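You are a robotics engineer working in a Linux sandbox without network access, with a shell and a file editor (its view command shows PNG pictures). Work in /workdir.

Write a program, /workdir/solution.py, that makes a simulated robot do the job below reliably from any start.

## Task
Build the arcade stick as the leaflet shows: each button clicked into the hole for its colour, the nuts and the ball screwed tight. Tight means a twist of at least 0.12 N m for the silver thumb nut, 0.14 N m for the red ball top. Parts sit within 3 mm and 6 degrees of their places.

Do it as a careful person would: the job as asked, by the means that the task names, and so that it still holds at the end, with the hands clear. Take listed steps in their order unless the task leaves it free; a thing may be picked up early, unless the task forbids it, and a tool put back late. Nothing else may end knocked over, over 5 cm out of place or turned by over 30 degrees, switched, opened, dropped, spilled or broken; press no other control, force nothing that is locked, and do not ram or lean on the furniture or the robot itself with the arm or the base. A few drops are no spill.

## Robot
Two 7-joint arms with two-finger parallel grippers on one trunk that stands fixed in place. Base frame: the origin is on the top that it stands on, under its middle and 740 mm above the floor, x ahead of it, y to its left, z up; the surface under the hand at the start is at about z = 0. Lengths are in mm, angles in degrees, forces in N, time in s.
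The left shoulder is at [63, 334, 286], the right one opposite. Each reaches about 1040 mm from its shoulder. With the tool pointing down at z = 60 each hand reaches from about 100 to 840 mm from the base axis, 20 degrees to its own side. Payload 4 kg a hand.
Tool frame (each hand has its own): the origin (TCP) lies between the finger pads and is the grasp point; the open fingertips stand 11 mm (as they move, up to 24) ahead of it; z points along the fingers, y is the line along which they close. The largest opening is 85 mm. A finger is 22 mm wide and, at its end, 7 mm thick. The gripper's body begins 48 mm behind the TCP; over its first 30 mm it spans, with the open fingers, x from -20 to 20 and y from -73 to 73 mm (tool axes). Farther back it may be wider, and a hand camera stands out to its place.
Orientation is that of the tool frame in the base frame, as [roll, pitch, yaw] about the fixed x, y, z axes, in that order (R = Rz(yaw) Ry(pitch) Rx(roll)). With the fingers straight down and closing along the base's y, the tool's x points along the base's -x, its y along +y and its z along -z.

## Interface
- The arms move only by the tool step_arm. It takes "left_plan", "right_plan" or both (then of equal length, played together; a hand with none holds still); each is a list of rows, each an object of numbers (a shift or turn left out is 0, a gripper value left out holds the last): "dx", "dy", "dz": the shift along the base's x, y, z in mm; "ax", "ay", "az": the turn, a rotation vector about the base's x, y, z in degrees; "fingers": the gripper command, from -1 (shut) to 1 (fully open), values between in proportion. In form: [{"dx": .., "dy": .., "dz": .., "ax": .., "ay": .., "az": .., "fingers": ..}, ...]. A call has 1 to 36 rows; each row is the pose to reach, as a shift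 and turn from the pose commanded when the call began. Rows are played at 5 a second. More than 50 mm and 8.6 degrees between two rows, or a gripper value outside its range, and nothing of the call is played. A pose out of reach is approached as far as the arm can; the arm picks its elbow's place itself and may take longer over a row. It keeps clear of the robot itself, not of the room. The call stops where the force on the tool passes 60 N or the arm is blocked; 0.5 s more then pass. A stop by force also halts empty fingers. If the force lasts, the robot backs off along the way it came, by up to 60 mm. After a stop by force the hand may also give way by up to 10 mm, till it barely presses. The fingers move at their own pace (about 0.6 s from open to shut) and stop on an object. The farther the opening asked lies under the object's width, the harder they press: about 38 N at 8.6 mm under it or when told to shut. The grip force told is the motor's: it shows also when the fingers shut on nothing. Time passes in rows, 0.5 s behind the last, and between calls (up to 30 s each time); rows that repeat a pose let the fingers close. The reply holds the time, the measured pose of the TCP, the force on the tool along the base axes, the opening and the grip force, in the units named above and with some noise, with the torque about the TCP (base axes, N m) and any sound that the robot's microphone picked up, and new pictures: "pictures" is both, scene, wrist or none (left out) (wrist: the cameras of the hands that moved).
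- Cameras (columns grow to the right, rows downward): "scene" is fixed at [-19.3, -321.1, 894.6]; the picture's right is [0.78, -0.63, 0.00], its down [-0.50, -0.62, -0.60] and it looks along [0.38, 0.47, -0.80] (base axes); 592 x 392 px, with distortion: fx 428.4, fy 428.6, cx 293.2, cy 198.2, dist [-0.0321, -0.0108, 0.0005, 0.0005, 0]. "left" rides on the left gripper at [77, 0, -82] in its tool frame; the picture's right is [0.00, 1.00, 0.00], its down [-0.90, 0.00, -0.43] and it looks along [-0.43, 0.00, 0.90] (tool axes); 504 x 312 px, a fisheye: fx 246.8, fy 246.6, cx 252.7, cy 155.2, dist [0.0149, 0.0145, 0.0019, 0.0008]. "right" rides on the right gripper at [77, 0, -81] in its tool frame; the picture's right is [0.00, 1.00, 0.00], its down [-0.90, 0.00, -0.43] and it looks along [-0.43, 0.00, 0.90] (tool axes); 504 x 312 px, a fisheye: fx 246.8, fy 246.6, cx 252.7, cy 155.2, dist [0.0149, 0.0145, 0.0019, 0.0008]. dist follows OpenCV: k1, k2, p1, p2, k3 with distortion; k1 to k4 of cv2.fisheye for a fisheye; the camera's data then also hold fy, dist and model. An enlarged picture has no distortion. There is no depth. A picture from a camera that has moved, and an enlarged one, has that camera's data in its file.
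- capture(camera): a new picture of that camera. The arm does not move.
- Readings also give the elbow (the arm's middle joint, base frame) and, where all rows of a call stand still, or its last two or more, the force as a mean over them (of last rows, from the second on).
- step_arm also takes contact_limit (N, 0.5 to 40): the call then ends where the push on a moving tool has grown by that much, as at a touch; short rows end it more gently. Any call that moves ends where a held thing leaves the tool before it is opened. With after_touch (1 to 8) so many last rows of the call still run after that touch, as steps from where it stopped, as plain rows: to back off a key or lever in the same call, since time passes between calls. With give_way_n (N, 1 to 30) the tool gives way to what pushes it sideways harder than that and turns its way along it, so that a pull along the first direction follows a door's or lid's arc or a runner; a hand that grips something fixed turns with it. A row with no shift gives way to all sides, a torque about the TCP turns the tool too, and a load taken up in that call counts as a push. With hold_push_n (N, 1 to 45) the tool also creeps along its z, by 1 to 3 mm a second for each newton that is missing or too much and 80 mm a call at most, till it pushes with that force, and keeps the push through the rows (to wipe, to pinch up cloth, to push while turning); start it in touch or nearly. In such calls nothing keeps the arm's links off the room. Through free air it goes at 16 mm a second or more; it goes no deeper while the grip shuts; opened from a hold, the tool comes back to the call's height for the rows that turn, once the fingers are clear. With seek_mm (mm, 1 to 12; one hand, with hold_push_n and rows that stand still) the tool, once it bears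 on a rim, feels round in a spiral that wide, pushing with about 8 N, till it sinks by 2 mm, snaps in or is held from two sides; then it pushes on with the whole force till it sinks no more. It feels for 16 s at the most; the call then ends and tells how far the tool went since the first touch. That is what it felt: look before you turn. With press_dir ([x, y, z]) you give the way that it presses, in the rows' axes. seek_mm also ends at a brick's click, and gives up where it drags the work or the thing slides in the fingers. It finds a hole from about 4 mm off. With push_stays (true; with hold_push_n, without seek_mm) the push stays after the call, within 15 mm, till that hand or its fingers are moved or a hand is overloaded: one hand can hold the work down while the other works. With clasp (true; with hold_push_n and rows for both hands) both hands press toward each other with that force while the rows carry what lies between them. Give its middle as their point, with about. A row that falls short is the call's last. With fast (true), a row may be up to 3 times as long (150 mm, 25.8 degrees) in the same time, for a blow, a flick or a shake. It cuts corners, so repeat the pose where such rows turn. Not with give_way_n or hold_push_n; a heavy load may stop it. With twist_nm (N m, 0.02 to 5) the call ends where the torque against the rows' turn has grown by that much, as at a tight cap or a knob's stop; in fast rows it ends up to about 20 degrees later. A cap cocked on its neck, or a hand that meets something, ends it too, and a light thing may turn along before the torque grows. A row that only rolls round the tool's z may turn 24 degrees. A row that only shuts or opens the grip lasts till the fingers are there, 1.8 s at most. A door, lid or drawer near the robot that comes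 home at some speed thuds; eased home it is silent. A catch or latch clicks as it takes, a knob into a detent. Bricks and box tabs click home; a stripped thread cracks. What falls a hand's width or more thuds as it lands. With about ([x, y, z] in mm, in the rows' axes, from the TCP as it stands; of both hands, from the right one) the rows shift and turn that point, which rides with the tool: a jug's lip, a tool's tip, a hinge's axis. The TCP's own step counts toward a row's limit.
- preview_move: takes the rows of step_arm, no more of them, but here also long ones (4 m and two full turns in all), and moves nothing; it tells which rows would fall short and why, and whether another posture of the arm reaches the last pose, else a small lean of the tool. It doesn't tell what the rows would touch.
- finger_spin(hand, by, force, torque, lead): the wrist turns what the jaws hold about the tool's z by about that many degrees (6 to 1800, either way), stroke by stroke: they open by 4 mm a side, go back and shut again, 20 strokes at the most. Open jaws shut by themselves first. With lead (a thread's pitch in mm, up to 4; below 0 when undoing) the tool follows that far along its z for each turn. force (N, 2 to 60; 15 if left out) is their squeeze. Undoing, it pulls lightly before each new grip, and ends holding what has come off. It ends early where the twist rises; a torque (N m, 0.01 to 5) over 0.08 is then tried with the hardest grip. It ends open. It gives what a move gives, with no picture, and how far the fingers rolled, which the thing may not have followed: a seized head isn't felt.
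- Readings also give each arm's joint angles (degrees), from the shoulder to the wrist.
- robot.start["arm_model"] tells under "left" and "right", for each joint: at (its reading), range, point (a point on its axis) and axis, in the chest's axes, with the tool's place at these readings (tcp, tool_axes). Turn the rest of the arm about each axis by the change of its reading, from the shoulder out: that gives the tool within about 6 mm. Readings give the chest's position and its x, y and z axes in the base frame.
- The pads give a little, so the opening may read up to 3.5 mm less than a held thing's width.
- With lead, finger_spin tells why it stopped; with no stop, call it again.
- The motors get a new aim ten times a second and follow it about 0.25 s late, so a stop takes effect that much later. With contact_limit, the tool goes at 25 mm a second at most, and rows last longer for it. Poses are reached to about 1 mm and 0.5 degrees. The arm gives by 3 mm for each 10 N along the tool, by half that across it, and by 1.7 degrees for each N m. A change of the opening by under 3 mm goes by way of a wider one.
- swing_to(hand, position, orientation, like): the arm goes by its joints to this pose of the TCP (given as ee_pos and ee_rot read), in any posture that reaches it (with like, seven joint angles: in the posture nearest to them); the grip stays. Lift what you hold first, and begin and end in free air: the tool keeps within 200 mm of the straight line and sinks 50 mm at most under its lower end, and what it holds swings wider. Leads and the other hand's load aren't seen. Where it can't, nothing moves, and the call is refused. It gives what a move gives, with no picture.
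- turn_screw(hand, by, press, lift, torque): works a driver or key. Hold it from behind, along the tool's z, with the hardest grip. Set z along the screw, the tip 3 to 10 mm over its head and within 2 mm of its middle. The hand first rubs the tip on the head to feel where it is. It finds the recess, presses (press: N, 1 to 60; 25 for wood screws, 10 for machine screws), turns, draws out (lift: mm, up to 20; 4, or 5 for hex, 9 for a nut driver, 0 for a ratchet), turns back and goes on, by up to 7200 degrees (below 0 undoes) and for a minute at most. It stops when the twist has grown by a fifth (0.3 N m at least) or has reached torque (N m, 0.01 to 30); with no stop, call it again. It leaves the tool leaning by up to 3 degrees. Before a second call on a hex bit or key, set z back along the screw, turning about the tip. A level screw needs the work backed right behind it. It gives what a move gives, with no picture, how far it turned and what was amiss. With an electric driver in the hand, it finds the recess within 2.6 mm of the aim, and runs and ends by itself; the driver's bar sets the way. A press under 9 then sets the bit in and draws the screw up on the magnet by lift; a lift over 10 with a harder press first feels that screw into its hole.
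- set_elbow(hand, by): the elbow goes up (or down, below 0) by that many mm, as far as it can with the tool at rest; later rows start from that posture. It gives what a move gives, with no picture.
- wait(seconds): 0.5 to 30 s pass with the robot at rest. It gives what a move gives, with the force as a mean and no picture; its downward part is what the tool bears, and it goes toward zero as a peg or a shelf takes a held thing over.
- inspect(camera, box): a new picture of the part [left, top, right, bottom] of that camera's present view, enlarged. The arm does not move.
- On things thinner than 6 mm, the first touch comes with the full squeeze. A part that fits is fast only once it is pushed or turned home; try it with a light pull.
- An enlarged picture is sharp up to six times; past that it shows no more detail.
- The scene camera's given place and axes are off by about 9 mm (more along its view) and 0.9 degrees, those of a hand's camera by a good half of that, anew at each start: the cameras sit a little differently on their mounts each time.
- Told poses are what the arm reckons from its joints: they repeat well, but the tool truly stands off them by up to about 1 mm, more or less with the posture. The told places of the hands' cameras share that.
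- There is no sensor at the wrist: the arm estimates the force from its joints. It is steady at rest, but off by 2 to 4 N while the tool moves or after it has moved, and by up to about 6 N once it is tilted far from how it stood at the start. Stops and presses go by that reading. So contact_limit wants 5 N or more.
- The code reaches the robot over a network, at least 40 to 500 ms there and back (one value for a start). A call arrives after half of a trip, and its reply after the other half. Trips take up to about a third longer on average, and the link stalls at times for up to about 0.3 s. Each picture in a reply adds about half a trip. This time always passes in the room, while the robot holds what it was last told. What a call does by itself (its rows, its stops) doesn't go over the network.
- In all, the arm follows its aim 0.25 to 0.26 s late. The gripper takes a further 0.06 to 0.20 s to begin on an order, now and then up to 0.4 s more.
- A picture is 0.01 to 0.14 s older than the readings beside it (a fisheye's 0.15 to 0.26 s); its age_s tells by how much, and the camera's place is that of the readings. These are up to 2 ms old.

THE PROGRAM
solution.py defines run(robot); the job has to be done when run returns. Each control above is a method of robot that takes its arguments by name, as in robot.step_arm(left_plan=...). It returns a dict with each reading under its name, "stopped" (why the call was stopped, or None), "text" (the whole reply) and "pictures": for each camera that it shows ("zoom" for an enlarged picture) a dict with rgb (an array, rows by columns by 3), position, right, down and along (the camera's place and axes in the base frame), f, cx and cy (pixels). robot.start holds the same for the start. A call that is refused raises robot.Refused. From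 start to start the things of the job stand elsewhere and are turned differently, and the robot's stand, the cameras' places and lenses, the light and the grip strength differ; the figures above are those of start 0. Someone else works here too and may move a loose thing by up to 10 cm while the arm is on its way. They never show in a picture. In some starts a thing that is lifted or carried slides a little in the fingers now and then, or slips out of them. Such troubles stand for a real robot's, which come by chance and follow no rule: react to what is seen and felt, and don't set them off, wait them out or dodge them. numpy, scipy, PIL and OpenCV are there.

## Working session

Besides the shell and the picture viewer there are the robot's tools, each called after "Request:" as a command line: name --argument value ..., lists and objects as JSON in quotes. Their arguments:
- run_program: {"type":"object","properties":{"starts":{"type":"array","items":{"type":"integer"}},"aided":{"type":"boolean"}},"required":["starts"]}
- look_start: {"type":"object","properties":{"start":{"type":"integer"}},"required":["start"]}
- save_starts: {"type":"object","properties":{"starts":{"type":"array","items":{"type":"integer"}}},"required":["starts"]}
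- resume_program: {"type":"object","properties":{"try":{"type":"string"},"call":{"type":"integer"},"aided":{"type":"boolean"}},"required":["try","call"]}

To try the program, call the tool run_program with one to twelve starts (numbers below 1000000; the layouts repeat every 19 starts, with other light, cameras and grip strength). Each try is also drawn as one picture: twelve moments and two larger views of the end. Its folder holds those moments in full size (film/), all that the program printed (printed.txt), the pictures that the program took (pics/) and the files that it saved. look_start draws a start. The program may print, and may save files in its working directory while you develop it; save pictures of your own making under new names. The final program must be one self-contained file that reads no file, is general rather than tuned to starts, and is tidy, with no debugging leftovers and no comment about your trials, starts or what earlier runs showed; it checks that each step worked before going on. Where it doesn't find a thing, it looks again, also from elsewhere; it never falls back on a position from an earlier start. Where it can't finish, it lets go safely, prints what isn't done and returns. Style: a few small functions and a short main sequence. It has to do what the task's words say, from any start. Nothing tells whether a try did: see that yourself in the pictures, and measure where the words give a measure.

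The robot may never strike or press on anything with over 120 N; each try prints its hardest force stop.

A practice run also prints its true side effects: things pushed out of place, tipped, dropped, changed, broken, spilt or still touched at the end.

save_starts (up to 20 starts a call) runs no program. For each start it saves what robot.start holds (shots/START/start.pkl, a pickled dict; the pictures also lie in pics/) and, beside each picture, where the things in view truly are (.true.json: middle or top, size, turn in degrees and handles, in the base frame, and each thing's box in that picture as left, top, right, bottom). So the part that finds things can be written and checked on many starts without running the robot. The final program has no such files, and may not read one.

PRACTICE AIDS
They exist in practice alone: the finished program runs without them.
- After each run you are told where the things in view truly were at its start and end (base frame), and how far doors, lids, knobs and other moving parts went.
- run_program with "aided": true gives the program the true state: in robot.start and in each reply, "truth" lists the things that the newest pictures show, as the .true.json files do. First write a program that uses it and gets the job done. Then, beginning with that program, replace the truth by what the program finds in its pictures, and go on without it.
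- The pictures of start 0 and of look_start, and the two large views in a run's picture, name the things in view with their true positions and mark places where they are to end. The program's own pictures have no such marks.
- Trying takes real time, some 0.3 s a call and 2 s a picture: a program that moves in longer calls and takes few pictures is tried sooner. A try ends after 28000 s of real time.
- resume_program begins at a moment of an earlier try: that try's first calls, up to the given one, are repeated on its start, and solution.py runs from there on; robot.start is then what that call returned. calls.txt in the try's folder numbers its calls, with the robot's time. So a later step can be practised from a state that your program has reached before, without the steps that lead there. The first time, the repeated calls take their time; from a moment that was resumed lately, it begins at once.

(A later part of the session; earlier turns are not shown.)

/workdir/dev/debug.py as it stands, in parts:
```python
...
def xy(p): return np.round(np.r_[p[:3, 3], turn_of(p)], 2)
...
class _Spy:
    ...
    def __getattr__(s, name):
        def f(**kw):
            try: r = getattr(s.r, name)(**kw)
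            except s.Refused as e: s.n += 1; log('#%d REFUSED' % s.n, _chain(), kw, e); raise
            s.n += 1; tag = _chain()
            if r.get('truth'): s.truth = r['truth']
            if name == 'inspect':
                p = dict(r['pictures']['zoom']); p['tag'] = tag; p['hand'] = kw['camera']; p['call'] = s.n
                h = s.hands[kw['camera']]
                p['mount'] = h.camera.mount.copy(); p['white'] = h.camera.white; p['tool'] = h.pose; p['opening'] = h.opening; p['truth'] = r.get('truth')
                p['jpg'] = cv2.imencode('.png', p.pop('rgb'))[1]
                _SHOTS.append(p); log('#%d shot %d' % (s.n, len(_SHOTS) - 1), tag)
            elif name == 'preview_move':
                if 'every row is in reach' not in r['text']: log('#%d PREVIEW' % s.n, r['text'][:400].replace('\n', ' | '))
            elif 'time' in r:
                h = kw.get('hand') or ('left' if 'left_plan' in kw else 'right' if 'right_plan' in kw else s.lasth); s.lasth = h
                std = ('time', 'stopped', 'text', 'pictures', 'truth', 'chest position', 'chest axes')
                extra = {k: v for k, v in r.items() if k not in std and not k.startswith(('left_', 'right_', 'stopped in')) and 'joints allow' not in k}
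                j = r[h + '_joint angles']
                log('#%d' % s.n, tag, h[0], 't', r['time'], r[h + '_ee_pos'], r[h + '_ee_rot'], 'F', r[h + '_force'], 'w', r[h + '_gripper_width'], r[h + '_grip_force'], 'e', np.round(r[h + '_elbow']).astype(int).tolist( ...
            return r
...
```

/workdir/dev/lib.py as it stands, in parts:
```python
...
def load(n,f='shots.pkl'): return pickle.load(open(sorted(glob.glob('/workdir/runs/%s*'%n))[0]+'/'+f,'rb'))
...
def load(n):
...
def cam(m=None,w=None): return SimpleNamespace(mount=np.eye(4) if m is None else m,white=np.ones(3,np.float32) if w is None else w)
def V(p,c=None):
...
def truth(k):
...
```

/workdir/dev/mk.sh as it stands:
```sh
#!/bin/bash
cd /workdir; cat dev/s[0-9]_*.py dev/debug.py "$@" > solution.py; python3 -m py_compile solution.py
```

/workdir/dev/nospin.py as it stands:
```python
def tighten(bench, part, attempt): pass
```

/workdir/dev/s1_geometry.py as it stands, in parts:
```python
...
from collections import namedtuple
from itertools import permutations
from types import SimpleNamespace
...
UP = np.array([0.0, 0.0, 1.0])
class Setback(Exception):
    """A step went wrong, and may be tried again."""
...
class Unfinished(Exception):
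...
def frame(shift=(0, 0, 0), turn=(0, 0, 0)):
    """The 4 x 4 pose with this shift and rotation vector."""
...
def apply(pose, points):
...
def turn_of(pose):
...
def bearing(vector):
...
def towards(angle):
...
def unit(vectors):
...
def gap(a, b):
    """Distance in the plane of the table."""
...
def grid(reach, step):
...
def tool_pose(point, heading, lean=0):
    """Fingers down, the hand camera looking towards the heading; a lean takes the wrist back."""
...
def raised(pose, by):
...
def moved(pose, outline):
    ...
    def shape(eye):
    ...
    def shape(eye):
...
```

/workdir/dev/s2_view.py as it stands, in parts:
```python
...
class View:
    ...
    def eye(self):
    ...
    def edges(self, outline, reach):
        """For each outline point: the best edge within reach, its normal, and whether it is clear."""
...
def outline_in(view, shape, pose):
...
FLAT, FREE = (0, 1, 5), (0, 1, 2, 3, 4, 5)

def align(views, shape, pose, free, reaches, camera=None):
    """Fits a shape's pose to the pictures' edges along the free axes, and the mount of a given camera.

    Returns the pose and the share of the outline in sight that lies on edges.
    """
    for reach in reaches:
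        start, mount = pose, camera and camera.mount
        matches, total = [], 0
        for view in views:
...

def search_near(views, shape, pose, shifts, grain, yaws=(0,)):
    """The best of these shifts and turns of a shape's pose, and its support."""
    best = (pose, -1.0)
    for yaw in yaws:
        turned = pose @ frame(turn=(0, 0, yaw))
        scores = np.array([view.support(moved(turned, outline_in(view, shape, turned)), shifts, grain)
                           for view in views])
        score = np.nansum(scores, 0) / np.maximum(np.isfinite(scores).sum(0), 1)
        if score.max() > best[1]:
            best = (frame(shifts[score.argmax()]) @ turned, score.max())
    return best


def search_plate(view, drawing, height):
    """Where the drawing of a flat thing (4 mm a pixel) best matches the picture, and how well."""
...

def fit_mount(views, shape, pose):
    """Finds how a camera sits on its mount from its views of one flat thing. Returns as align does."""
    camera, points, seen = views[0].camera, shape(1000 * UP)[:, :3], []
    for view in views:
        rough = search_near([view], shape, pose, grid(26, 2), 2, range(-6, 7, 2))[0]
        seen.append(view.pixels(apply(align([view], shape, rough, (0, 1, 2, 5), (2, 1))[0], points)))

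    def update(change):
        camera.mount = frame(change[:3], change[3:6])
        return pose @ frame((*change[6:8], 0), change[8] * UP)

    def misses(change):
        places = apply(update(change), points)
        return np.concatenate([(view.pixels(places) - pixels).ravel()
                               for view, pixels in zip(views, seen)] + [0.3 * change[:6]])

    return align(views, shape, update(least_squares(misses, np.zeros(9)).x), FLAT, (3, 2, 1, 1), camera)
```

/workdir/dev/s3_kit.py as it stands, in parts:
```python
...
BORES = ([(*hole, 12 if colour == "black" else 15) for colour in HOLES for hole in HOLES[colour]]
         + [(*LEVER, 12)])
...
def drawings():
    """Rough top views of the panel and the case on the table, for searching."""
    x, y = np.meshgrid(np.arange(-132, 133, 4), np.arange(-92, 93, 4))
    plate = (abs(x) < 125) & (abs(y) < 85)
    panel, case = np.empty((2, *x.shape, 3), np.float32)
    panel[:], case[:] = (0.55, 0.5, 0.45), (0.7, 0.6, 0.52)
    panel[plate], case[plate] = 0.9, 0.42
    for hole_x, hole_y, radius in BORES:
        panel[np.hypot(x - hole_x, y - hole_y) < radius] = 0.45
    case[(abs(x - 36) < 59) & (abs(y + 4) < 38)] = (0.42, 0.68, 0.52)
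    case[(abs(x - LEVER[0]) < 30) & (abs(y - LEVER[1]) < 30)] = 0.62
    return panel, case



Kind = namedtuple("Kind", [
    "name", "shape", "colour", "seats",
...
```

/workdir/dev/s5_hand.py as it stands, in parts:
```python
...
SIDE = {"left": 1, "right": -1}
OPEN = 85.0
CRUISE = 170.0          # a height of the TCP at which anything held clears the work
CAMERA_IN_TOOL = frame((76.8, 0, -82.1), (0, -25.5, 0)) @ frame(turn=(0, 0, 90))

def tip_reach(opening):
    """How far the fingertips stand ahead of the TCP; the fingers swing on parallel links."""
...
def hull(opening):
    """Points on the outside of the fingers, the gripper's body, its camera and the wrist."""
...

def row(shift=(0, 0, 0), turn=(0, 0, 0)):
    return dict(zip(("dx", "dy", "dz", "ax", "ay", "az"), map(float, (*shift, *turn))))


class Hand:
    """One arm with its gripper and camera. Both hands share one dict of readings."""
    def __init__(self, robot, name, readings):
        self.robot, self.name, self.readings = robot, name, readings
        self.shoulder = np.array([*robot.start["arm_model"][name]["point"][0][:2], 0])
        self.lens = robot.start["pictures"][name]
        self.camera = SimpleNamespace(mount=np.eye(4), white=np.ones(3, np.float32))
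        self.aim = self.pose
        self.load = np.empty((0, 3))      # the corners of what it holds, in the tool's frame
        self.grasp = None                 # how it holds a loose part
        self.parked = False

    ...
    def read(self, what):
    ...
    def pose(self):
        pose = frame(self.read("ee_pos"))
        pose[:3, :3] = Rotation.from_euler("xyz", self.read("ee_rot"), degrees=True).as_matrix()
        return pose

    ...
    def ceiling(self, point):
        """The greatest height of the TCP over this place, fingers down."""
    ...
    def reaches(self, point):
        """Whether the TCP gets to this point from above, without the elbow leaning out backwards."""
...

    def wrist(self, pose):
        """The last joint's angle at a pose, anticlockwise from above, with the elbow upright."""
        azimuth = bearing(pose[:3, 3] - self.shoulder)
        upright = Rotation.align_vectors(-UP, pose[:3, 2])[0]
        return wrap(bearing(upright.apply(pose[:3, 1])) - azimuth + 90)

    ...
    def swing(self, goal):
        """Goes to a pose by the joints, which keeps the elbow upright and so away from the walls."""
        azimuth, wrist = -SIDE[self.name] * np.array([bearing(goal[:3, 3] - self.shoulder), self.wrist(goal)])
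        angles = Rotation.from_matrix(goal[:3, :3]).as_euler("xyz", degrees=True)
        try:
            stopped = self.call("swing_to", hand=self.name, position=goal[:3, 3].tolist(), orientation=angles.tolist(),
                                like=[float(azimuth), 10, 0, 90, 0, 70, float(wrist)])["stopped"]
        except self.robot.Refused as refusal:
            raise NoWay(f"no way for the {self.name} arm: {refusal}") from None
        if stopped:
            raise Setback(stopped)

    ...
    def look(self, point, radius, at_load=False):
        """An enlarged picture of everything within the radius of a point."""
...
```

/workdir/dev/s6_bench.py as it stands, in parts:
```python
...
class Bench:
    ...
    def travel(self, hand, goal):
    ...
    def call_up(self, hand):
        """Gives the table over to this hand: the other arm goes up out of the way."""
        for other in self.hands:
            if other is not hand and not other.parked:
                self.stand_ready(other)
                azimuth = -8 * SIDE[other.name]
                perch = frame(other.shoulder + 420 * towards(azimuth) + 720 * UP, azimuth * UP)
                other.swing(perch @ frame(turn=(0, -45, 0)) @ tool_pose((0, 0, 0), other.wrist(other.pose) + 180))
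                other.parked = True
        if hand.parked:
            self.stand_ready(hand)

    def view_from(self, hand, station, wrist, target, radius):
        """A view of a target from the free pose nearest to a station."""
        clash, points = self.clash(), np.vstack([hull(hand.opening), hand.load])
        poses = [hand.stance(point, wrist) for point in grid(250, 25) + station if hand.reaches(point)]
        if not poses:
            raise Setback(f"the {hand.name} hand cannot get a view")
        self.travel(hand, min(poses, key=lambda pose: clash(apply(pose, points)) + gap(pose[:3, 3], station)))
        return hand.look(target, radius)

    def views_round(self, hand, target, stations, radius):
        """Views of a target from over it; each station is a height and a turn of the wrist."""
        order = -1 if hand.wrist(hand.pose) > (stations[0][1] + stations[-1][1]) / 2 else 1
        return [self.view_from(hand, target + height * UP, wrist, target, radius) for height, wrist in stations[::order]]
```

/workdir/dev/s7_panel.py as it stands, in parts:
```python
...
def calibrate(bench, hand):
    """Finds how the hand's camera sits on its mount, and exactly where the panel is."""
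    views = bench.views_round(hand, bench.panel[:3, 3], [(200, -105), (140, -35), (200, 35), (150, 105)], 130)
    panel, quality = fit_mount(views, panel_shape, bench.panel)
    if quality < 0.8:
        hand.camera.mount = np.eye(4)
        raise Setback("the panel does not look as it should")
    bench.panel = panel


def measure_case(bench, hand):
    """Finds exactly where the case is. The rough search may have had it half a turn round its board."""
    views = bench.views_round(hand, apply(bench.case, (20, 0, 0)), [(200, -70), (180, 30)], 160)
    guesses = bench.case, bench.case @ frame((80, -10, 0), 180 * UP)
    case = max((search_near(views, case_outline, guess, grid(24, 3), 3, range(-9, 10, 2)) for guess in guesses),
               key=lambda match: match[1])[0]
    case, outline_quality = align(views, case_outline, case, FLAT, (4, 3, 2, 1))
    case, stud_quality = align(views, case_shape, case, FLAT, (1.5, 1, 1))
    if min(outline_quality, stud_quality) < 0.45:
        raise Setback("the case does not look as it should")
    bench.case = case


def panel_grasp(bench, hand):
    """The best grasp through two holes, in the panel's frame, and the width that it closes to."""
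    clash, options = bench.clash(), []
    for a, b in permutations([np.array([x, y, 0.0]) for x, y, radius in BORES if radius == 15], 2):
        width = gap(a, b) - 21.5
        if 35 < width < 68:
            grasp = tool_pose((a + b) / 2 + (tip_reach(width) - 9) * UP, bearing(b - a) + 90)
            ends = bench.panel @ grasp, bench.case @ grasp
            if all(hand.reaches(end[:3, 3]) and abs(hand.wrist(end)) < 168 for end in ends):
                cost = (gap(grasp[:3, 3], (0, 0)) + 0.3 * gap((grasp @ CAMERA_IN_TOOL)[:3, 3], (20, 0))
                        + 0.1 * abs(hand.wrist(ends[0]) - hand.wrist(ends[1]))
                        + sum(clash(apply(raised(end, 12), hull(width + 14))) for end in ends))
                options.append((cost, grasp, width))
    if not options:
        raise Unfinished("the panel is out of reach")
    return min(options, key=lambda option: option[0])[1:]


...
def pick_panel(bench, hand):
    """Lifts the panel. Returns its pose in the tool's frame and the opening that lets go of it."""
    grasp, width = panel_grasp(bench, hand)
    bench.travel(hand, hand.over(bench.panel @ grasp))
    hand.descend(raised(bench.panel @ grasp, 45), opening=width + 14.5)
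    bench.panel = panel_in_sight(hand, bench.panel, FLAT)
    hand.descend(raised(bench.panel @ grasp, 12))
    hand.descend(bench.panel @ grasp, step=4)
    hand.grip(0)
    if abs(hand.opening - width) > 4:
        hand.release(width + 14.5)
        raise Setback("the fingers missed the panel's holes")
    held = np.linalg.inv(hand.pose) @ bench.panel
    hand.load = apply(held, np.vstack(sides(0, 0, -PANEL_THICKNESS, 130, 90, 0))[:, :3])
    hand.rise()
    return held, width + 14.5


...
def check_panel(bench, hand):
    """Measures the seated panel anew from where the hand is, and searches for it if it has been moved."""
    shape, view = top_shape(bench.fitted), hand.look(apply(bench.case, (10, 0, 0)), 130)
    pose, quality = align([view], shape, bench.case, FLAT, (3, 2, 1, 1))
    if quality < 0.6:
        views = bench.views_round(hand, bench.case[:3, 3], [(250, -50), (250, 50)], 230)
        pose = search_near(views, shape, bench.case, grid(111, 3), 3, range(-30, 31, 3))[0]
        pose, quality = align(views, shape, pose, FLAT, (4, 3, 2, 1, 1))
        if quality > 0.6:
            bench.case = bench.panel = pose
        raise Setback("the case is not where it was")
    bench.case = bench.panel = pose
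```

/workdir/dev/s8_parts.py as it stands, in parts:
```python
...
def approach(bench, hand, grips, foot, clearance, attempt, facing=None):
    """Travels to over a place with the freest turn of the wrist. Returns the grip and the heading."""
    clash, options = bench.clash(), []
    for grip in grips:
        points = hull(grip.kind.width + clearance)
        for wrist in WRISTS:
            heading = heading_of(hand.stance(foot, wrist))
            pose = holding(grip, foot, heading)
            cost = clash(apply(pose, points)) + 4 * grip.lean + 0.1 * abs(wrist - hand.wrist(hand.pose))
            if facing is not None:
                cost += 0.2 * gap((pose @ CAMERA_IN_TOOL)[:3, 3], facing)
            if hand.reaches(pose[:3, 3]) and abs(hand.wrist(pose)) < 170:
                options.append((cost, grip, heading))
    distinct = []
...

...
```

View /workdir/tmp/a.png

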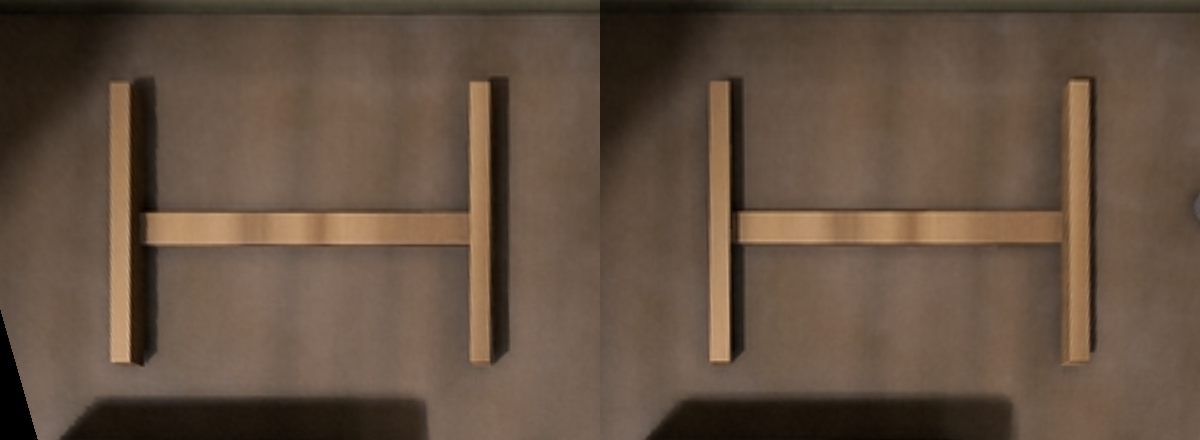

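```bash
cd /workdir; cp -r dev dev_bak1; python3 - <<'EOF'
import re
def sub(f,a,b,cnt=1):
    s=open(f).read(); assert s.count(a)>=1,(f,a); open(f,'w').write(s.replace(a,b) if cnt==0 else s.replace(a,b,cnt))
def between(f,a,b,new):
    s=open(f).read(); i=s.index(a); j=s.index(b,i) if b else len(s); open(f,'w').write(s[:i]+new+s[j:])
f='dev/s2_view.py'
between(f,'def align(','def search_near','''def align(views, shape, pose, free, reaches):
    """Fits a shape's pose to the pictures' edges along the free axes.

    Returns the pose and the share of the outline in sight that lies on edges.
    """
    for reach in reaches:
        start, matches, total = pose, [], 0
        for view in views:
            outline = outline_in(view, shape, pose)
            found, normal, clear, seen = view.edges(moved(pose, outline), reach)
            matches.append((view, outline[clear, :3], found[clear], normal[clear]))
            total += seen.sum()

        def update(change):
            step = np.zeros(6)
            step[list(free)] = change
            return start @ frame(step[:3], step[3:])

        def misses(change):
            trial = update(change)
            return np.concatenate([((view.pixels(apply(trial, points)) - found) * normal).sum(1)
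                                   for view, points, found, normal in matches] + [0.05 * change])

        change = least_squares(misses, np.zeros(len(free)), loss="cauchy", f_scale=max(1, reach)).x
        pose, error = update(change), np.abs(misses(change)[:-len(change)])
    near = max(1.2, 0.5 * views[0].focal / np.linalg.norm(pose[:3, 3] - views[0].eye))
    return pose, (error < near).sum() / max(total, 30)


''')
between(f,'def fit_mount(',None,'''def fit_mount(views, shape, pose):
    """Finds how a camera sits on its mount from its views of one flat thing. Returns as align does."""
    camera, points = views[0].camera, shape(1000 * UP)[:, :3]
    guesses = [search_near([view], shape, pose, grid(26, 2), 2, range(-6, 7, 2))[0] for view in views]

    def update(change):
        camera.mount = frame(change[:3], change[3:6])
        return pose @ frame((*change[6:8], 0), change[8] * UP)

    def misses(change):
        places = apply(update(change), points)
        return np.concatenate([(view.pixels(places) - pixels).ravel()
                               for view, pixels in zip(views, seen)] + [change[:3], 6 * change[3:6]])

    for free in ((0, 1, 2, 5), FREE):
        seen = [view.pixels(apply(align([view], shape, guess, free, (2, 1, 1))[0], points))
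                for view, guess in zip(views, guesses)]
        guesses = [update(least_squares(misses, np.zeros(9)).x)] * len(views)
    return align(views, shape, guesses[0], FLAT, (1, 1))
''')
f='dev/s3_kit.py'
sub(f,"    for hole_x, hole_y, radius in BORES:","    panel[(abs(x + 3) < 94) & (abs(y + 70) < 3)] = (0.85, 0.55, 0.55)\n    for hole_x, hole_y, radius in BORES:")
sub(f,"    return panel, case\n\n\n\n","    return panel, case\n\n\n")
f='dev/s5_hand.py'
sub(f,"OPEN = 85.0\n","OPEN = 85.0\nUPPER_ARM, FOREARM, WRIST = 420.8, 314.4, 309.5\n")
sub(f,'''def row(''','''def plumb(pose):
    """Where the TCP would be if the tool hung straight down from the wrist of this pose."""
    return apply(pose, -WRIST * UP) - WRIST * UP


def euler(axes, angles):
    return Rotation.from_euler(axes, angles, degrees=True)


def row(''')
sub(f,'''np.array([*robot.start["arm_model"][name]["point"][0][:2], 0])''','''np.add(robot.start["chest position"], [*robot.start["arm_model"][name]["point"][0][:2], 0])''')
sub(f,'''Rotation.from_euler("xyz", self.read("ee_rot"), degrees=True).as_matrix()''','''euler("xyz", self.read("ee_rot")).as_matrix()''')
between(f,'    def wrist(self, pose):','        try:\n            stopped','''    def attains(self, pose):
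        return self.reaches(plumb(pose)) and abs(self.wrist(pose)) < 168

    def posture(self, pose):
        """The seven angles of the arm at a pose: elbow up, and drawn in from the side, where a wall may stand."""
        wrist, side = apply(pose, -WRIST * UP) - self.shoulder, SIDE[self.name]
        azimuth = bearing(wrist) - side * np.clip(side * bearing(wrist) + 5, 0, 30)
        ahead = wrist @ towards(azimuth)
        cosine = (wrist @ wrist + UPPER_ARM ** 2 - FOREARM ** 2) / (2 * UPPER_ARM * np.hypot(ahead, wrist[2]))
        pitch = np.degrees(np.arctan2(ahead, wrist[2]) - np.arccos(min(cosine, 1)))
        forearm = euler("ZY", (azimuth, pitch)).inv().apply(wrist) - UPPER_ARM * UP
        elbow = bearing(forearm), np.degrees(np.arccos(unit(forearm)[2]))
        rest = (euler("ZY", (azimuth, pitch)) * euler("ZY", elbow)).inv() * Rotation.from_matrix(pose[:3, :3] * (-1, -1, 1))
        return np.r_[azimuth, pitch, elbow, rest.as_euler("ZYZ", degrees=True)]

    def wrist(self, pose):
        """The last joint's angle at a pose, anticlockwise from above."""
        return -self.posture(pose)[6]

    def stance(self, point, wrist):
        return tool_pose(point, wrist - self.wrist(tool_pose(point, 0)))

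    def over(self, pose):
        """The pose for travelling, straight over this one."""
        return raised(pose, min(CRUISE - pose[2, 3], self.ceiling(plumb(pose)) - plumb(pose)[2]))

    def sweep(self, start, goal, points):
        """Where points of the tool pass in a swing."""
        angles = np.linspace(self.posture(start), self.posture(goal), 20)
        upper_arm = euler("ZYZ", angles[:, :3])
        forearm = upper_arm * euler("YZ", angles[:, 3:5])
        tool = forearm * euler("YZ", angles[:, 5:] + (0, 180))
        wrist = self.shoulder + upper_arm.apply(UPPER_ARM * UP) + forearm.apply(FOREARM * UP)
        return wrist[:, None] + (points + WRIST * UP) @ tool.inv().as_matrix()

    def swing(self, goal):
        """Goes to a pose by the joints, so that the elbow's place is known."""
        side = SIDE[self.name]
        like = self.posture(goal) * (-side, 1, side, 1, side, 1, side)
        angles = Rotation.from_matrix(goal[:3, :3]).as_euler("xyz", degrees=True)
''')
sub(f,'''like=[float(azimuth), 10, 0, 90, 0, 70, float(wrist)])''','''like=like.tolist())''')
f='dev/s6_bench.py'
sub(f,"420 * towards(azimuth) + 720 * UP","420 * towards(azimuth) + 435 * UP")
between(f,'        poses = [hand.stance(point, wrist) for point in grid(250','    def views_round','''        points_near = sorted(filter(hand.reaches, grid(250, 25) + station), key=lambda point: gap(point, station))
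        poses = [hand.stance(point, wrist) for point in points_near[:80]]
        if not poses:
            raise Setback(f"the {hand.name} hand cannot get a view")
        self.travel(hand, min(poses, key=lambda pose: clash(apply(pose, points)) + gap(pose[:3, 3], station)))
        return hand.look(target, radius)

''')
between(f,'    def views_round',None,'''    def views_round(self, hand, target, stations, radius):
        """Views of a target from over it; each station is a way ahead of it, a height and a turn of the wrist."""
        order = -1 if hand.wrist(hand.pose) > (stations[0][2] + stations[-1][2]) / 2 else 1
        return [self.view_from(hand, target + (ahead, 0, height), wrist, target, radius)
                for ahead, height, wrist in stations[::order]]
''')
f='dev/s7_panel.py'
sub(f,"< 0.68:","< 0.6:")
between(f,'    views = bench.views_round(hand, bench.panel[:3, 3], [(200','    bench.panel = panel','''    stations = [(-60, 200, -105), (60, 140, -35), (-50, 200, 35), (60, 150, 105)]
    panel, quality = fit_mount(bench.views_round(hand, bench.panel[:3, 3], stations, 130), panel_shape, bench.panel)
    if quality < 0.8 or np.linalg.norm(turn_of(hand.camera.mount)) > 3:
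        hand.camera.mount = np.eye(4)
        raise Setback("the panel does not look as it should")
''')
sub(f,"[(200, -70), (180, 30)]","[(0, 200, -70), (0, 180, 30)]")
sub(f,"[(250, -50), (250, 50)]","[(0, 250, -50), (0, 250, 50)]")
between(f,'def panel_grasp','    if not options:','''def panel_grasp(bench, hand):
    """The best grasp through two wide holes clear of the rails, in the panel's frame, and the holes' distance."""
    clash, options = bench.clash(), []
    holes = [np.array([x, y, 0.0]) for x, y, radius in BORES if radius == 15 and x < 75]
    for (a, b), lean in product(permutations(holes, 2), (0, -8, 8)):
        span = gap(a, b)
        grasp = tool_pose((a + b) / 2 - 9 * UP, bearing(b - a) + 90, lean) @ frame(-tip_reach(span - 22) * UP)
        ends = bench.panel @ grasp, bench.case @ grasp
        if span < 90 and all(map(hand.attains, ends)):
            cost = (gap(grasp[:3, 3], (0, 0)) + 0.3 * gap((grasp @ CAMERA_IN_TOOL)[:3, 3], (20, 0))
                    + max(55 - span, 0) + 3 * abs(lean) + 0.1 * abs(hand.wrist(ends[0]) - hand.wrist(ends[1]))
                    + sum(clash(apply(raised(end, 12), hull(span - 7))) for end in ends))
            options.append((cost, grasp, span))
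''')
sub(f,"grasp, width = panel_grasp","grasp, span = panel_grasp")
sub(f,"width + 14.5","span - 7",0)
sub(f,"abs(hand.opening - width) > 4","not 17 < span - hand.opening < 34")
sub('dev/s1_geometry.py',"import permutations","import permutations, product")
sub('dev/s8_parts.py',"if hand.reaches(pose[:3, 3]) and abs(hand.wrist(pose)) < 170:","if hand.attains(pose):")
f='dev/debug.py'
sub(f,"and 'joints allow' not in k}","and 'joints allow' not in k and not k.startswith('hardest press')}")
EOF
cat > tmp/t7.py <<'EOF'
exec(open('/workdir/dev/lib.py').read())
st=pickle.load(open('/workdir/shots/0/start.pkl','rb'))
rb=SimpleNamespace(start=st)
for n in SIDE:
    h=Hand(rb,n,dict(st)); s=SIDE[n]
    print(n,h.shoulder,h.posture(h.pose)*(-s,1,s,1,s,1,s),st[n+'_joint angles'],h.sweep(h.pose,h.pose,np.array([[0,0,0],[10,0,0.]]))[0],h.point)
h=Hand(rb,'left',dict(st))
for p in [(395,345,30),(277,484,30),(600,400,30),(250,130,370),(269,60,370)]:
    print(p,h.posture(tool_pose(p,90)), h.wrist(h.stance(np.array(p,float),50)))
a,b=h.stance(np.array([300,150,170.]),0),h.stance(np.array([640,0,170.]),100)
print(h.sweep(a,b,np.zeros((1,3)))[::3,0]); t=time.time(); [h.posture(a) for _ in range(100)]; print(time.time()-t)
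PREP=pickle.load(open('/workdir/tmp/prep.pkl','rb'))
for k in (19,20,22,23,24,25):
    S=load('014_start%d'%k); c=cam(); T=[t for t in truth(k) if 'panel' in t['name']][0]
    vs=[V(S[i],c) for i in range(2,6)]; t=time.time()
    p,q=fit_mount(vs,panel_shape,frame((T['centre'][0]+3,T['centre'][1]-2,18),(0,0,T['yaw']+1)))
    print(k,xy(p)[[0,1,5]],T['centre'],T['yaw'],'%.2f'%q,xy(c.mount),xy(PREP[k]['ml']),'%.1f'%(time.time()-t))
for r,idx in (('016_start19',range(27,31)),('016_start29',range(50,54))):
    S=load(r); idx=[i for i,p in enumerate(S) if 'calibrate' in p['tag']][:4]; c=cam(); T=[t for t in truth(int(r[-2:])) if 'panel' in t['name']][0]
    p,q=fit_mount([V(S[i],c) for i in idx],panel_shape,frame((T['centre'][0]+3,T['centre'][1]-2,18),(0,0,T['yaw']+1))); print(r,xy(p),T['centre'],q,xy(c.mount))
S=load('016_start29'); t=time.time()
for i in range(5,10): p,s=search_plate(V(S[i],cam()),drawings()[0],18); print(xy(p),s)
print(time.time()-t)
EOF
python3 tmp/t7.py
```

```text
left [ 60.1 330.1 285.9] [   5.     21.57   11.47   82.2    -4.32   76.56 -173.32] [36.1, 30.5, 64.4, 83.6, -27.4, 83.0, -151.5] [[518.6  352.2  295.2 ]
 [508.6  352.2  295.18]] [518.6 352.2 295.2]
right [  60.1 -329.9  285.9] [ 30.99  21.24   0.    84.79   0.    73.97 149.01] [10.7, 24.3, -30.4, 84.0, 12.4, 75.1, 137.9] [[449.8 -95.8 281.8]
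 [439.8 -95.8 281.8]] [449.8 -95.8 281.8]
(395, 345, 30) [ -5.    33.91  10.15 127.39 -16.79  19.9  109.29] 49.99999999999999
(277, 484, 30) [   5.36   36.62   41.02  139.87  -66.14   25.34 -165.8 ] 49.99999999999997
(600, 400, 30) [ -5.    51.3   21.88  84.94 -22.95  48.22 114.85] 50.0
(250, 130, 370) [-46.5   -5.11  -0.    99.77   0.    85.34  43.5 ] 49.999999999999986
(269, 60, 370) [-52.28   3.84   0.    90.95   0.    85.21  37.72] 49.99999999999997
[[300.   150.   170.  ]
 [364.38 111.03 181.71]
 [426.33  77.38 188.88]
 [484.72  49.43 191.54]
 [538.46  27.46 189.82]
 [586.49  11.61 183.91]
 [627.85   1.89 174.09]]
0.01036381721496582
19 [326.61 383.59   0.05] [327.0, 384.0, 16.0] 0.0 1.00 [-0.52  4.79  5.75  0.01  0.09 -0.12] [-0.5   4.84  5.79  0.02  0.08 -0.12] 0.7
20 [390.05 342.36   1.3 ] [390.0, 342.0, 16.0] 1.0 0.97 [ 1.94 -3.84  2.96  0.24  0.28 -0.35] [ 2.27 -4.    2.98  0.2   0.22 -0.36] 0.6
22 [370.46 386.95   0.32] [371.0, 386.0, 16.0] 0.0 0.99 [ 2.2  -0.3   1.71  0.34 -0.24  0.29] [ 2.28 -0.21  1.72  0.37 -0.26  0.3 ] 0.6
23 [341.93 382.83   4.4 ] [341.0, 382.0, 16.0] 4.0 0.87 [ 3.64  0.58 -3.9   0.28  0.29  0.07] [ 4.23  0.35 -3.89  0.23  0.18  0.11] 0.6
24 [364.08 487.05   0.3 ] [363.0, 488.0, 16.0] 0.0 0.99 [-4.2  -4.15  8.68 -0.11  0.07  0.19] [-4.28 -4.4   8.64 -0.16  0.09  0.2 ] 0.6
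25 [297.73 339.13  -1.7 ] [298.0, 339.0, 16.0] -1.0 1.00 [-0.01 -0.87  5.16  0.23  0.07  0.11] [-0.04 -0.8   5.16  0.24  0.08  0.11] 0.6
016_start19 [326.84 383.66  18.     0.     0.    -0.05] [327.0, 384.0, 16.0] 0.9954802259887006 [-1.19  5.13  5.62  0.11  0.22  0.03]
016_start29 [277.32 483.73  18.     0.     0.    -0.06] [277.0, 484.0, 16.0] 0.994343891402715 [-2.11 -0.41  7.3  -0.08  0.47  0.3 ]
[277.1  489.59  18.     0.     0.     0.  ] 0.27126675844192505
[278.98 487.43  18.     0.     0.     0.  ] 0.7626224160194397
[276.63 486.28  18.     0.     0.     0.  ] 0.6229689717292786
[278.   483.04  18.     0.     0.     0.  ] 0.7707740664482117
[279.83 482.76  18.     0.     0.     0.  ] 0.7677083611488342
5.225010871887207
```

```bash
cd /workdir; python3 - <<'EOF'
def sub(f,a,b):
    s=open(f).read(); assert s.count(a)==1,(f,a); open(f,'w').write(s.replace(a,b))
sub('dev/s5_hand.py','''        return self.reaches(plumb(pose)) and abs(self.wrist(pose)) < 168
''','''        """Whether the hand gets down to this pose, with the wrist clear of its stops all the way."""
        low, high = self.wrist(pose), self.wrist(self.over(pose))
        return self.reaches(plumb(pose)) and max(abs(low), abs(high), abs(high - low)) < 165
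''')
EOF
cat > dev/ed.py <<'EOF'
def sub(f,a,b,cnt=1):
    f='/workdir/dev/'+f; s=open(f).read(); assert s.count(a)>=1 and (cnt==0 or s.count(a)==cnt),(f,a,s.count(a)); open(f,'w').write(s.replace(a,b))
def between(f,a,b,new):
    f='/workdir/dev/'+f; s=open(f).read(); i=s.index(a); j=s.index(b,i) if b else len(s); open(f,'w').write(s[:i]+new+s[j:])
EOF
dev/mk.sh dev/nospin.py
```

```text
(no output)
```

Request:
run_program --starts '[19,20,29,24]' --aided true

```text
start 19: the program ran to its end; ended at 705 s after 347 calls; force stops 0; side effects: none; picture: runs/017_start19/film.png
truly, at the start (base frame, mm): arcade stick case middle [272.0, 144.0, 47.0], turned -90.0 degrees; button panel middle [327.0, 384.0, 16.0], turned 0.0 degrees; lever sleeve middle [247.0, -98.0, 21.0], turned 10.0 degrees; dust disc middle [464.0, -70.0, 15.0], turned -90.0 degrees; silver thumb nut middle [489.0, 394.0, 7.0], turned -120.0 degrees; silver thumb nut middle [445.0, 256.0, 7.0], turned -66.0 degrees; silver thumb nut middle [420.0, 138.0, 7.0], turned 25.0 degrees; silver thumb nut middle [439.0, 65.0, 7.0], turned 164.0 degrees; red arcade button middle [344.0, -23.0, 17.0], turned -16.0 degrees; red arcade button middle [106.0, -22.0, 17.0], turned -165.0 degrees; yellow arcade button middle [159.0, -95.0, 17.0], turned -28.0 degrees; yellow arcade button middle [521.0, -184.0, 17.0], turned 141.0 degrees; green arcade button middle [412.0, 2.0, 17.0], turned -86.0 degrees; green arcade button middle [366.0, -99.0, 17.0], turned -173.0 degrees; blue arcade button middle [281.0, -35.0, 17.0], turned -69.0 degrees; blue arcade button middle [112.0, 79.0, 17.0], turned -4.0 degrees
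truly, at the end (base frame, mm): arcade stick case middle [272.0, 144.0, 47.0], turned -90.0 degrees; button panel middle [272.0, 145.0, 50.0], turned -90.0 degrees; lever sleeve middle [247.0, -98.0, 21.0], turned 10.0 degrees; dust disc middle [464.0, -70.0, 15.0], turned -90.0 degrees; silver thumb nut middle [343.0, 33.0, 63.0], turned -138.0 degrees; silver thumb nut middle [201.0, 33.0, 63.0], turned 174.0 degrees; silver thumb nut middle [342.0, 255.0, 63.0], turned 21.0 degrees; silver thumb nut middle [200.0, 255.0, 63.0], turned -136.0 degrees; red arcade button middle [344.0, -23.0, 17.0], turned -16.0 degrees; red arcade button middle [106.0, -22.0, 17.0], turned -165.0 degrees; yellow arcade button middle [159.0, -95.0, 17.0], turned -28.0 degrees; yellow arcade button middle [521.0, -184.0, 17.0], turned 141.0 degrees; green arcade button middle [412.0, 2.0, 17.0], turned -86.0 degrees; green arcade button middle [366.0, -99.0, 17.0], turned -173.0 degrees; blue arcade button middle [281.0, -35.0, 17.0], turned -69.0 degrees; blue arcade button middle [112.0, 79.0, 17.0], turned -4.0 degrees
Trying again: the fingers did not close on a thumb nut
Trying again: the left hand met something on its way down
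Trying again: the black button slipped out of the fingers
Trying again: the left hand met something on its way down
Trying again: the left hand met something on its way down
Trying again: the left hand met something on its way down
Trying again: the left hand met something on its way down
Stopped: the left hand met something on its way down. Not done: black button, red button, yellow button, green button, blue button, sleeve, dust disc, ball top.

start 20: the program ran to its end; ended at 888 s after 437 calls; force stops 0; side effects: none; picture: runs/017_start20/film.png
truly, at the start (base frame, mm): arcade stick case middle [322.0, 94.0, 47.0], turned -90.0 degrees; button panel middle [390.0, 342.0, 16.0], turned 1.0 degrees; lever sleeve middle [184.0, 0.0, 21.0], turned 162.0 degrees; dust disc middle [512.0, -96.0, 15.0], turned -90.0 degrees; silver thumb nut middle [465.0, 141.0, 7.0], turned -86.0 degrees; silver thumb nut middle [507.0, 129.0, 7.0], turned -96.0 degrees; silver thumb nut middle [520.0, 16.0, 7.0], turned 84.0 degrees; silver thumb nut middle [503.0, 73.0, 7.0], turned -160.0 degrees; red arcade button middle [109.0, -152.0, 17.0], turned 166.0 degrees; red arcade button middle [205.0, -137.0, 17.0], turned 17.0 degrees; yellow arcade button middle [127.0, -37.0, 17.0], turned 79.0 degrees; yellow arcade button middle [457.0, -175.0, 17.0], turned -109.0 degrees; green arcade button middle [264.0, -93.0, 17.0], turned -15.0 degrees; green arcade button middle [364.0, -160.0, 17.0], turned -103.0 degrees; blue arcade button middle [636.0, -216.0, 17.0], turned -17.0 degrees; blue arcade button middle [204.0, -69.0, 17.0], turned 110.0 degrees
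truly, at the end (base frame, mm): arcade stick case middle [322.0, 93.0, 47.0], turned -90.0 degrees; button panel middle [322.0, 93.0, 50.0], turned -90.0 degrees; lever sleeve middle [184.0, 0.0, 21.0], turned 162.0 degrees; dust disc middle [512.0, -96.0, 15.0], turned -90.0 degrees; silver thumb nut middle [393.0, -17.0, 63.0], turned -62.0 degrees; silver thumb nut middle [251.0, -18.0, 63.0], turned 128.0 degrees; silver thumb nut middle [250.0, 204.0, 63.0], turned 148.0 degrees; silver thumb nut middle [392.0, 205.0, 63.0], turned -127.0 degrees; red arcade button middle [88.0, 431.0, 16.0], turned -58.0 degrees; red arcade button middle [360.0, -126.0, 15.0], turned 92.0 degrees; yellow arcade button middle [127.0, -37.0, 17.0], turned 79.0 degrees; yellow arcade button middle [457.0, -175.0, 17.0], turned -109.0 degrees; green arcade button middle [264.0, -93.0, 17.0], turned -15.0 degrees; green arcade button middle [364.0, -161.0, 17.0], turned -103.0 degrees; blue arcade button middle [636.0, -216.0, 17.0], turned -17.0 degrees; blue arcade button middle [204.0, -69.0, 17.0], turned 110.0 degrees
Trying again: the black button is not where it was
Trying again: stopped (right hand): the held thing left the tool; the commanded pose is now the measured one
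Trying again: stopped (left hand): the held thing left the tool; the commanded pose is now the measured one
Trying again: no red button is to be seen within reach
Trying again: no red button is to be seen within reach
Trying again: no red button is to be seen within reach
Stopped: no red button is to be seen within reach. Not done: red button, yellow button, green button, blue button, sleeve, dust disc, ball top.

start 29: the program ran to its end; ended at 423 s after 213 calls; force stops 0; side effects: none; picture: runs/017_start29/film.png
truly, at the start (base frame, mm): arcade stick case middle [226.0, 227.0, 47.0], turned -90.0 degrees; button panel middle [277.0, 483.0, 16.0], turned 0.0 degrees; lever sleeve middle [173.0, 7.0, 21.0], turned 76.0 degrees; dust disc middle [414.0, 99.0, 15.0], turned -93.0 degrees; silver thumb nut middle [415.0, 366.0, 7.0], turned -129.0 degrees; silver thumb nut middle [404.0, 205.0, 7.0], turned 50.0 degrees; silver thumb nut middle [411.0, 320.0, 7.0], turned 5.0 degrees; silver thumb nut middle [350.0, 69.0, 7.0], turned -163.0 degrees; red arcade button middle [285.0, -15.0, 17.0], turned -84.0 degrees; red arcade button middle [70.0, 86.0, 17.0], turned -27.0 degrees; yellow arcade button middle [348.0, -16.0, 17.0], turned 53.0 degrees; green arcade button middle [508.0, -57.0, 17.0], turned -96.0 degrees; green arcade button middle [119.0, -21.0, 17.0], turned -99.0 degrees; blue arcade button middle [354.0, 135.0, 17.0], turned -94.0 degrees; blue arcade button middle [235.0, 59.0, 17.0], turned 18.0 degrees; black arcade button middle [360.0, 364.0, 17.0], turned -128.0 degrees
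truly, at the end (base frame, mm): arcade stick case middle [226.0, 227.0, 47.0], turned -90.0 degrees; button panel middle [225.0, 226.0, 50.0], turned -90.0 degrees; lever sleeve middle [173.0, 7.0, 21.0], turned 76.0 degrees; dust disc middle [414.0, 99.0, 15.0], turned -93.0 degrees; silver thumb nut middle [415.0, 366.0, 7.0], turned -129.0 degrees; silver thumb nut middle [14.0, 154.0, 7.0], turned 35.0 degrees; silver thumb nut middle [411.0, 320.0, 7.0], turned 5.0 degrees; silver thumb nut middle [360.0, 50.0, 7.0], turned -135.0 degrees; red arcade button middle [285.0, -15.0, 17.0], turned -84.0 degrees; red arcade button middle [70.0, 86.0, 17.0], turned -27.0 degrees; yellow arcade button middle [-47.0, 85.0, 17.0], turned -110.0 degrees; yellow arcade button middle [348.0, -16.0, 17.0], turned 53.0 degrees; green arcade button middle [508.0, -57.0, 17.0], turned -96.0 degrees; green arcade button middle [119.0, -21.0, 17.0], turned -99.0 degrees; blue arcade button middle [354.0, 135.0, 17.0], turned -94.0 degrees; blue arcade button middle [235.0, 59.0, 17.0], turned 18.0 degrees
Trying again: the right hand finds no way down
Trying again: the right hand finds no way down
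Trying again: the right hand finds no way down
Trying again: the right hand finds no way down
Trying again: the right hand finds no way down
Stopped: the right hand finds no way down. Not done: thumb nut, black button, red button, yellow button, green button, blue button, sleeve, dust disc, ball top.

start 24: the program ran to its end; ended at 744 s after 353 calls; force stops 0; side effects: none; picture: runs/017_start24/film.png
truly, at the start (base frame, mm): arcade stick case middle [319.0, 246.0, 47.0], turned -89.0 degrees; button panel middle [363.0, 488.0, 16.0], turned 0.0 degrees; lever sleeve middle [166.0, 205.0, 21.0], turned -111.0 degrees; dust disc middle [512.0, 53.0, 15.0], turned -90.0 degrees; silver thumb nut middle [523.0, 340.0, 7.0], turned -87.0 degrees; silver thumb nut middle [516.0, 302.0, 7.0], turned -72.0 degrees; silver thumb nut middle [518.0, 225.0, 7.0], turned -96.0 degrees; silver thumb nut middle [510.0, 164.0, 7.0], turned -95.0 degrees; red arcade button middle [616.0, -32.0, 17.0], turned 156.0 degrees; red arcade button middle [117.0, 77.0, 17.0], turned -74.0 degrees; yellow arcade button middle [305.0, 56.0, 17.0], turned -105.0 degrees; yellow arcade button middle [444.0, 12.0, 17.0], turned -112.0 degrees; green arcade button middle [364.0, 75.0, 17.0], turned -98.0 degrees; green arcade button middle [47.0, 119.0, 17.0], turned 15.0 degrees; blue arcade button middle [427.0, 81.0, 17.0], turned -171.0 degrees; blue arcade button middle [290.0, -3.0, 17.0], turned -74.0 degrees
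truly, at the end (base frame, mm): arcade stick case middle [319.0, 246.0, 47.0], turned -89.0 degrees; button panel middle [319.0, 245.0, 50.0], turned -89.0 degrees; lever sleeve middle [166.0, 205.0, 21.0], turned -111.0 degrees; dust disc middle [512.0, 53.0, 15.0], turned -90.0 degrees; silver thumb nut middle [387.0, 358.0, 63.0], turned -81.0 degrees; silver thumb nut middle [250.0, 133.0, 63.0], turned -173.0 degrees; silver thumb nut middle [392.0, 136.0, 63.0], turned -118.0 degrees; silver thumb nut middle [245.0, 355.0, 63.0], turned -17.0 degrees; red arcade button middle [616.0, -32.0, 17.0], turned 156.0 degrees; red arcade button middle [324.0, 265.0, 45.0], turned -11.0 degrees; yellow arcade button middle [305.0, 56.0, 17.0], turned -105.0 degrees; yellow arcade button middle [444.0, 12.0, 17.0], turned -112.0 degrees; green arcade button middle [364.0, 75.0, 17.0], turned -98.0 degrees; blue arcade button middle [427.0, 81.0, 17.0], turned -171.0 degrees; blue arcade button middle [290.0, -3.0, 17.0], turned -74.0 degrees; black arcade button middle [379.0, 306.0, 45.0], turned -98.0 degrees
Trying again: the black button is not where it was
Trying again: the red button is not where it was
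Trying again: the fingers did not close on a red button
Trying again: the red button is not where it was
Trying again: the red button is not where it was
Trying again: the fingers did not close on a red button
Stopped: the fingers did not close on a red button. Not done: red button, yellow button, green button, blue button, sleeve, dust disc, ball top.
```

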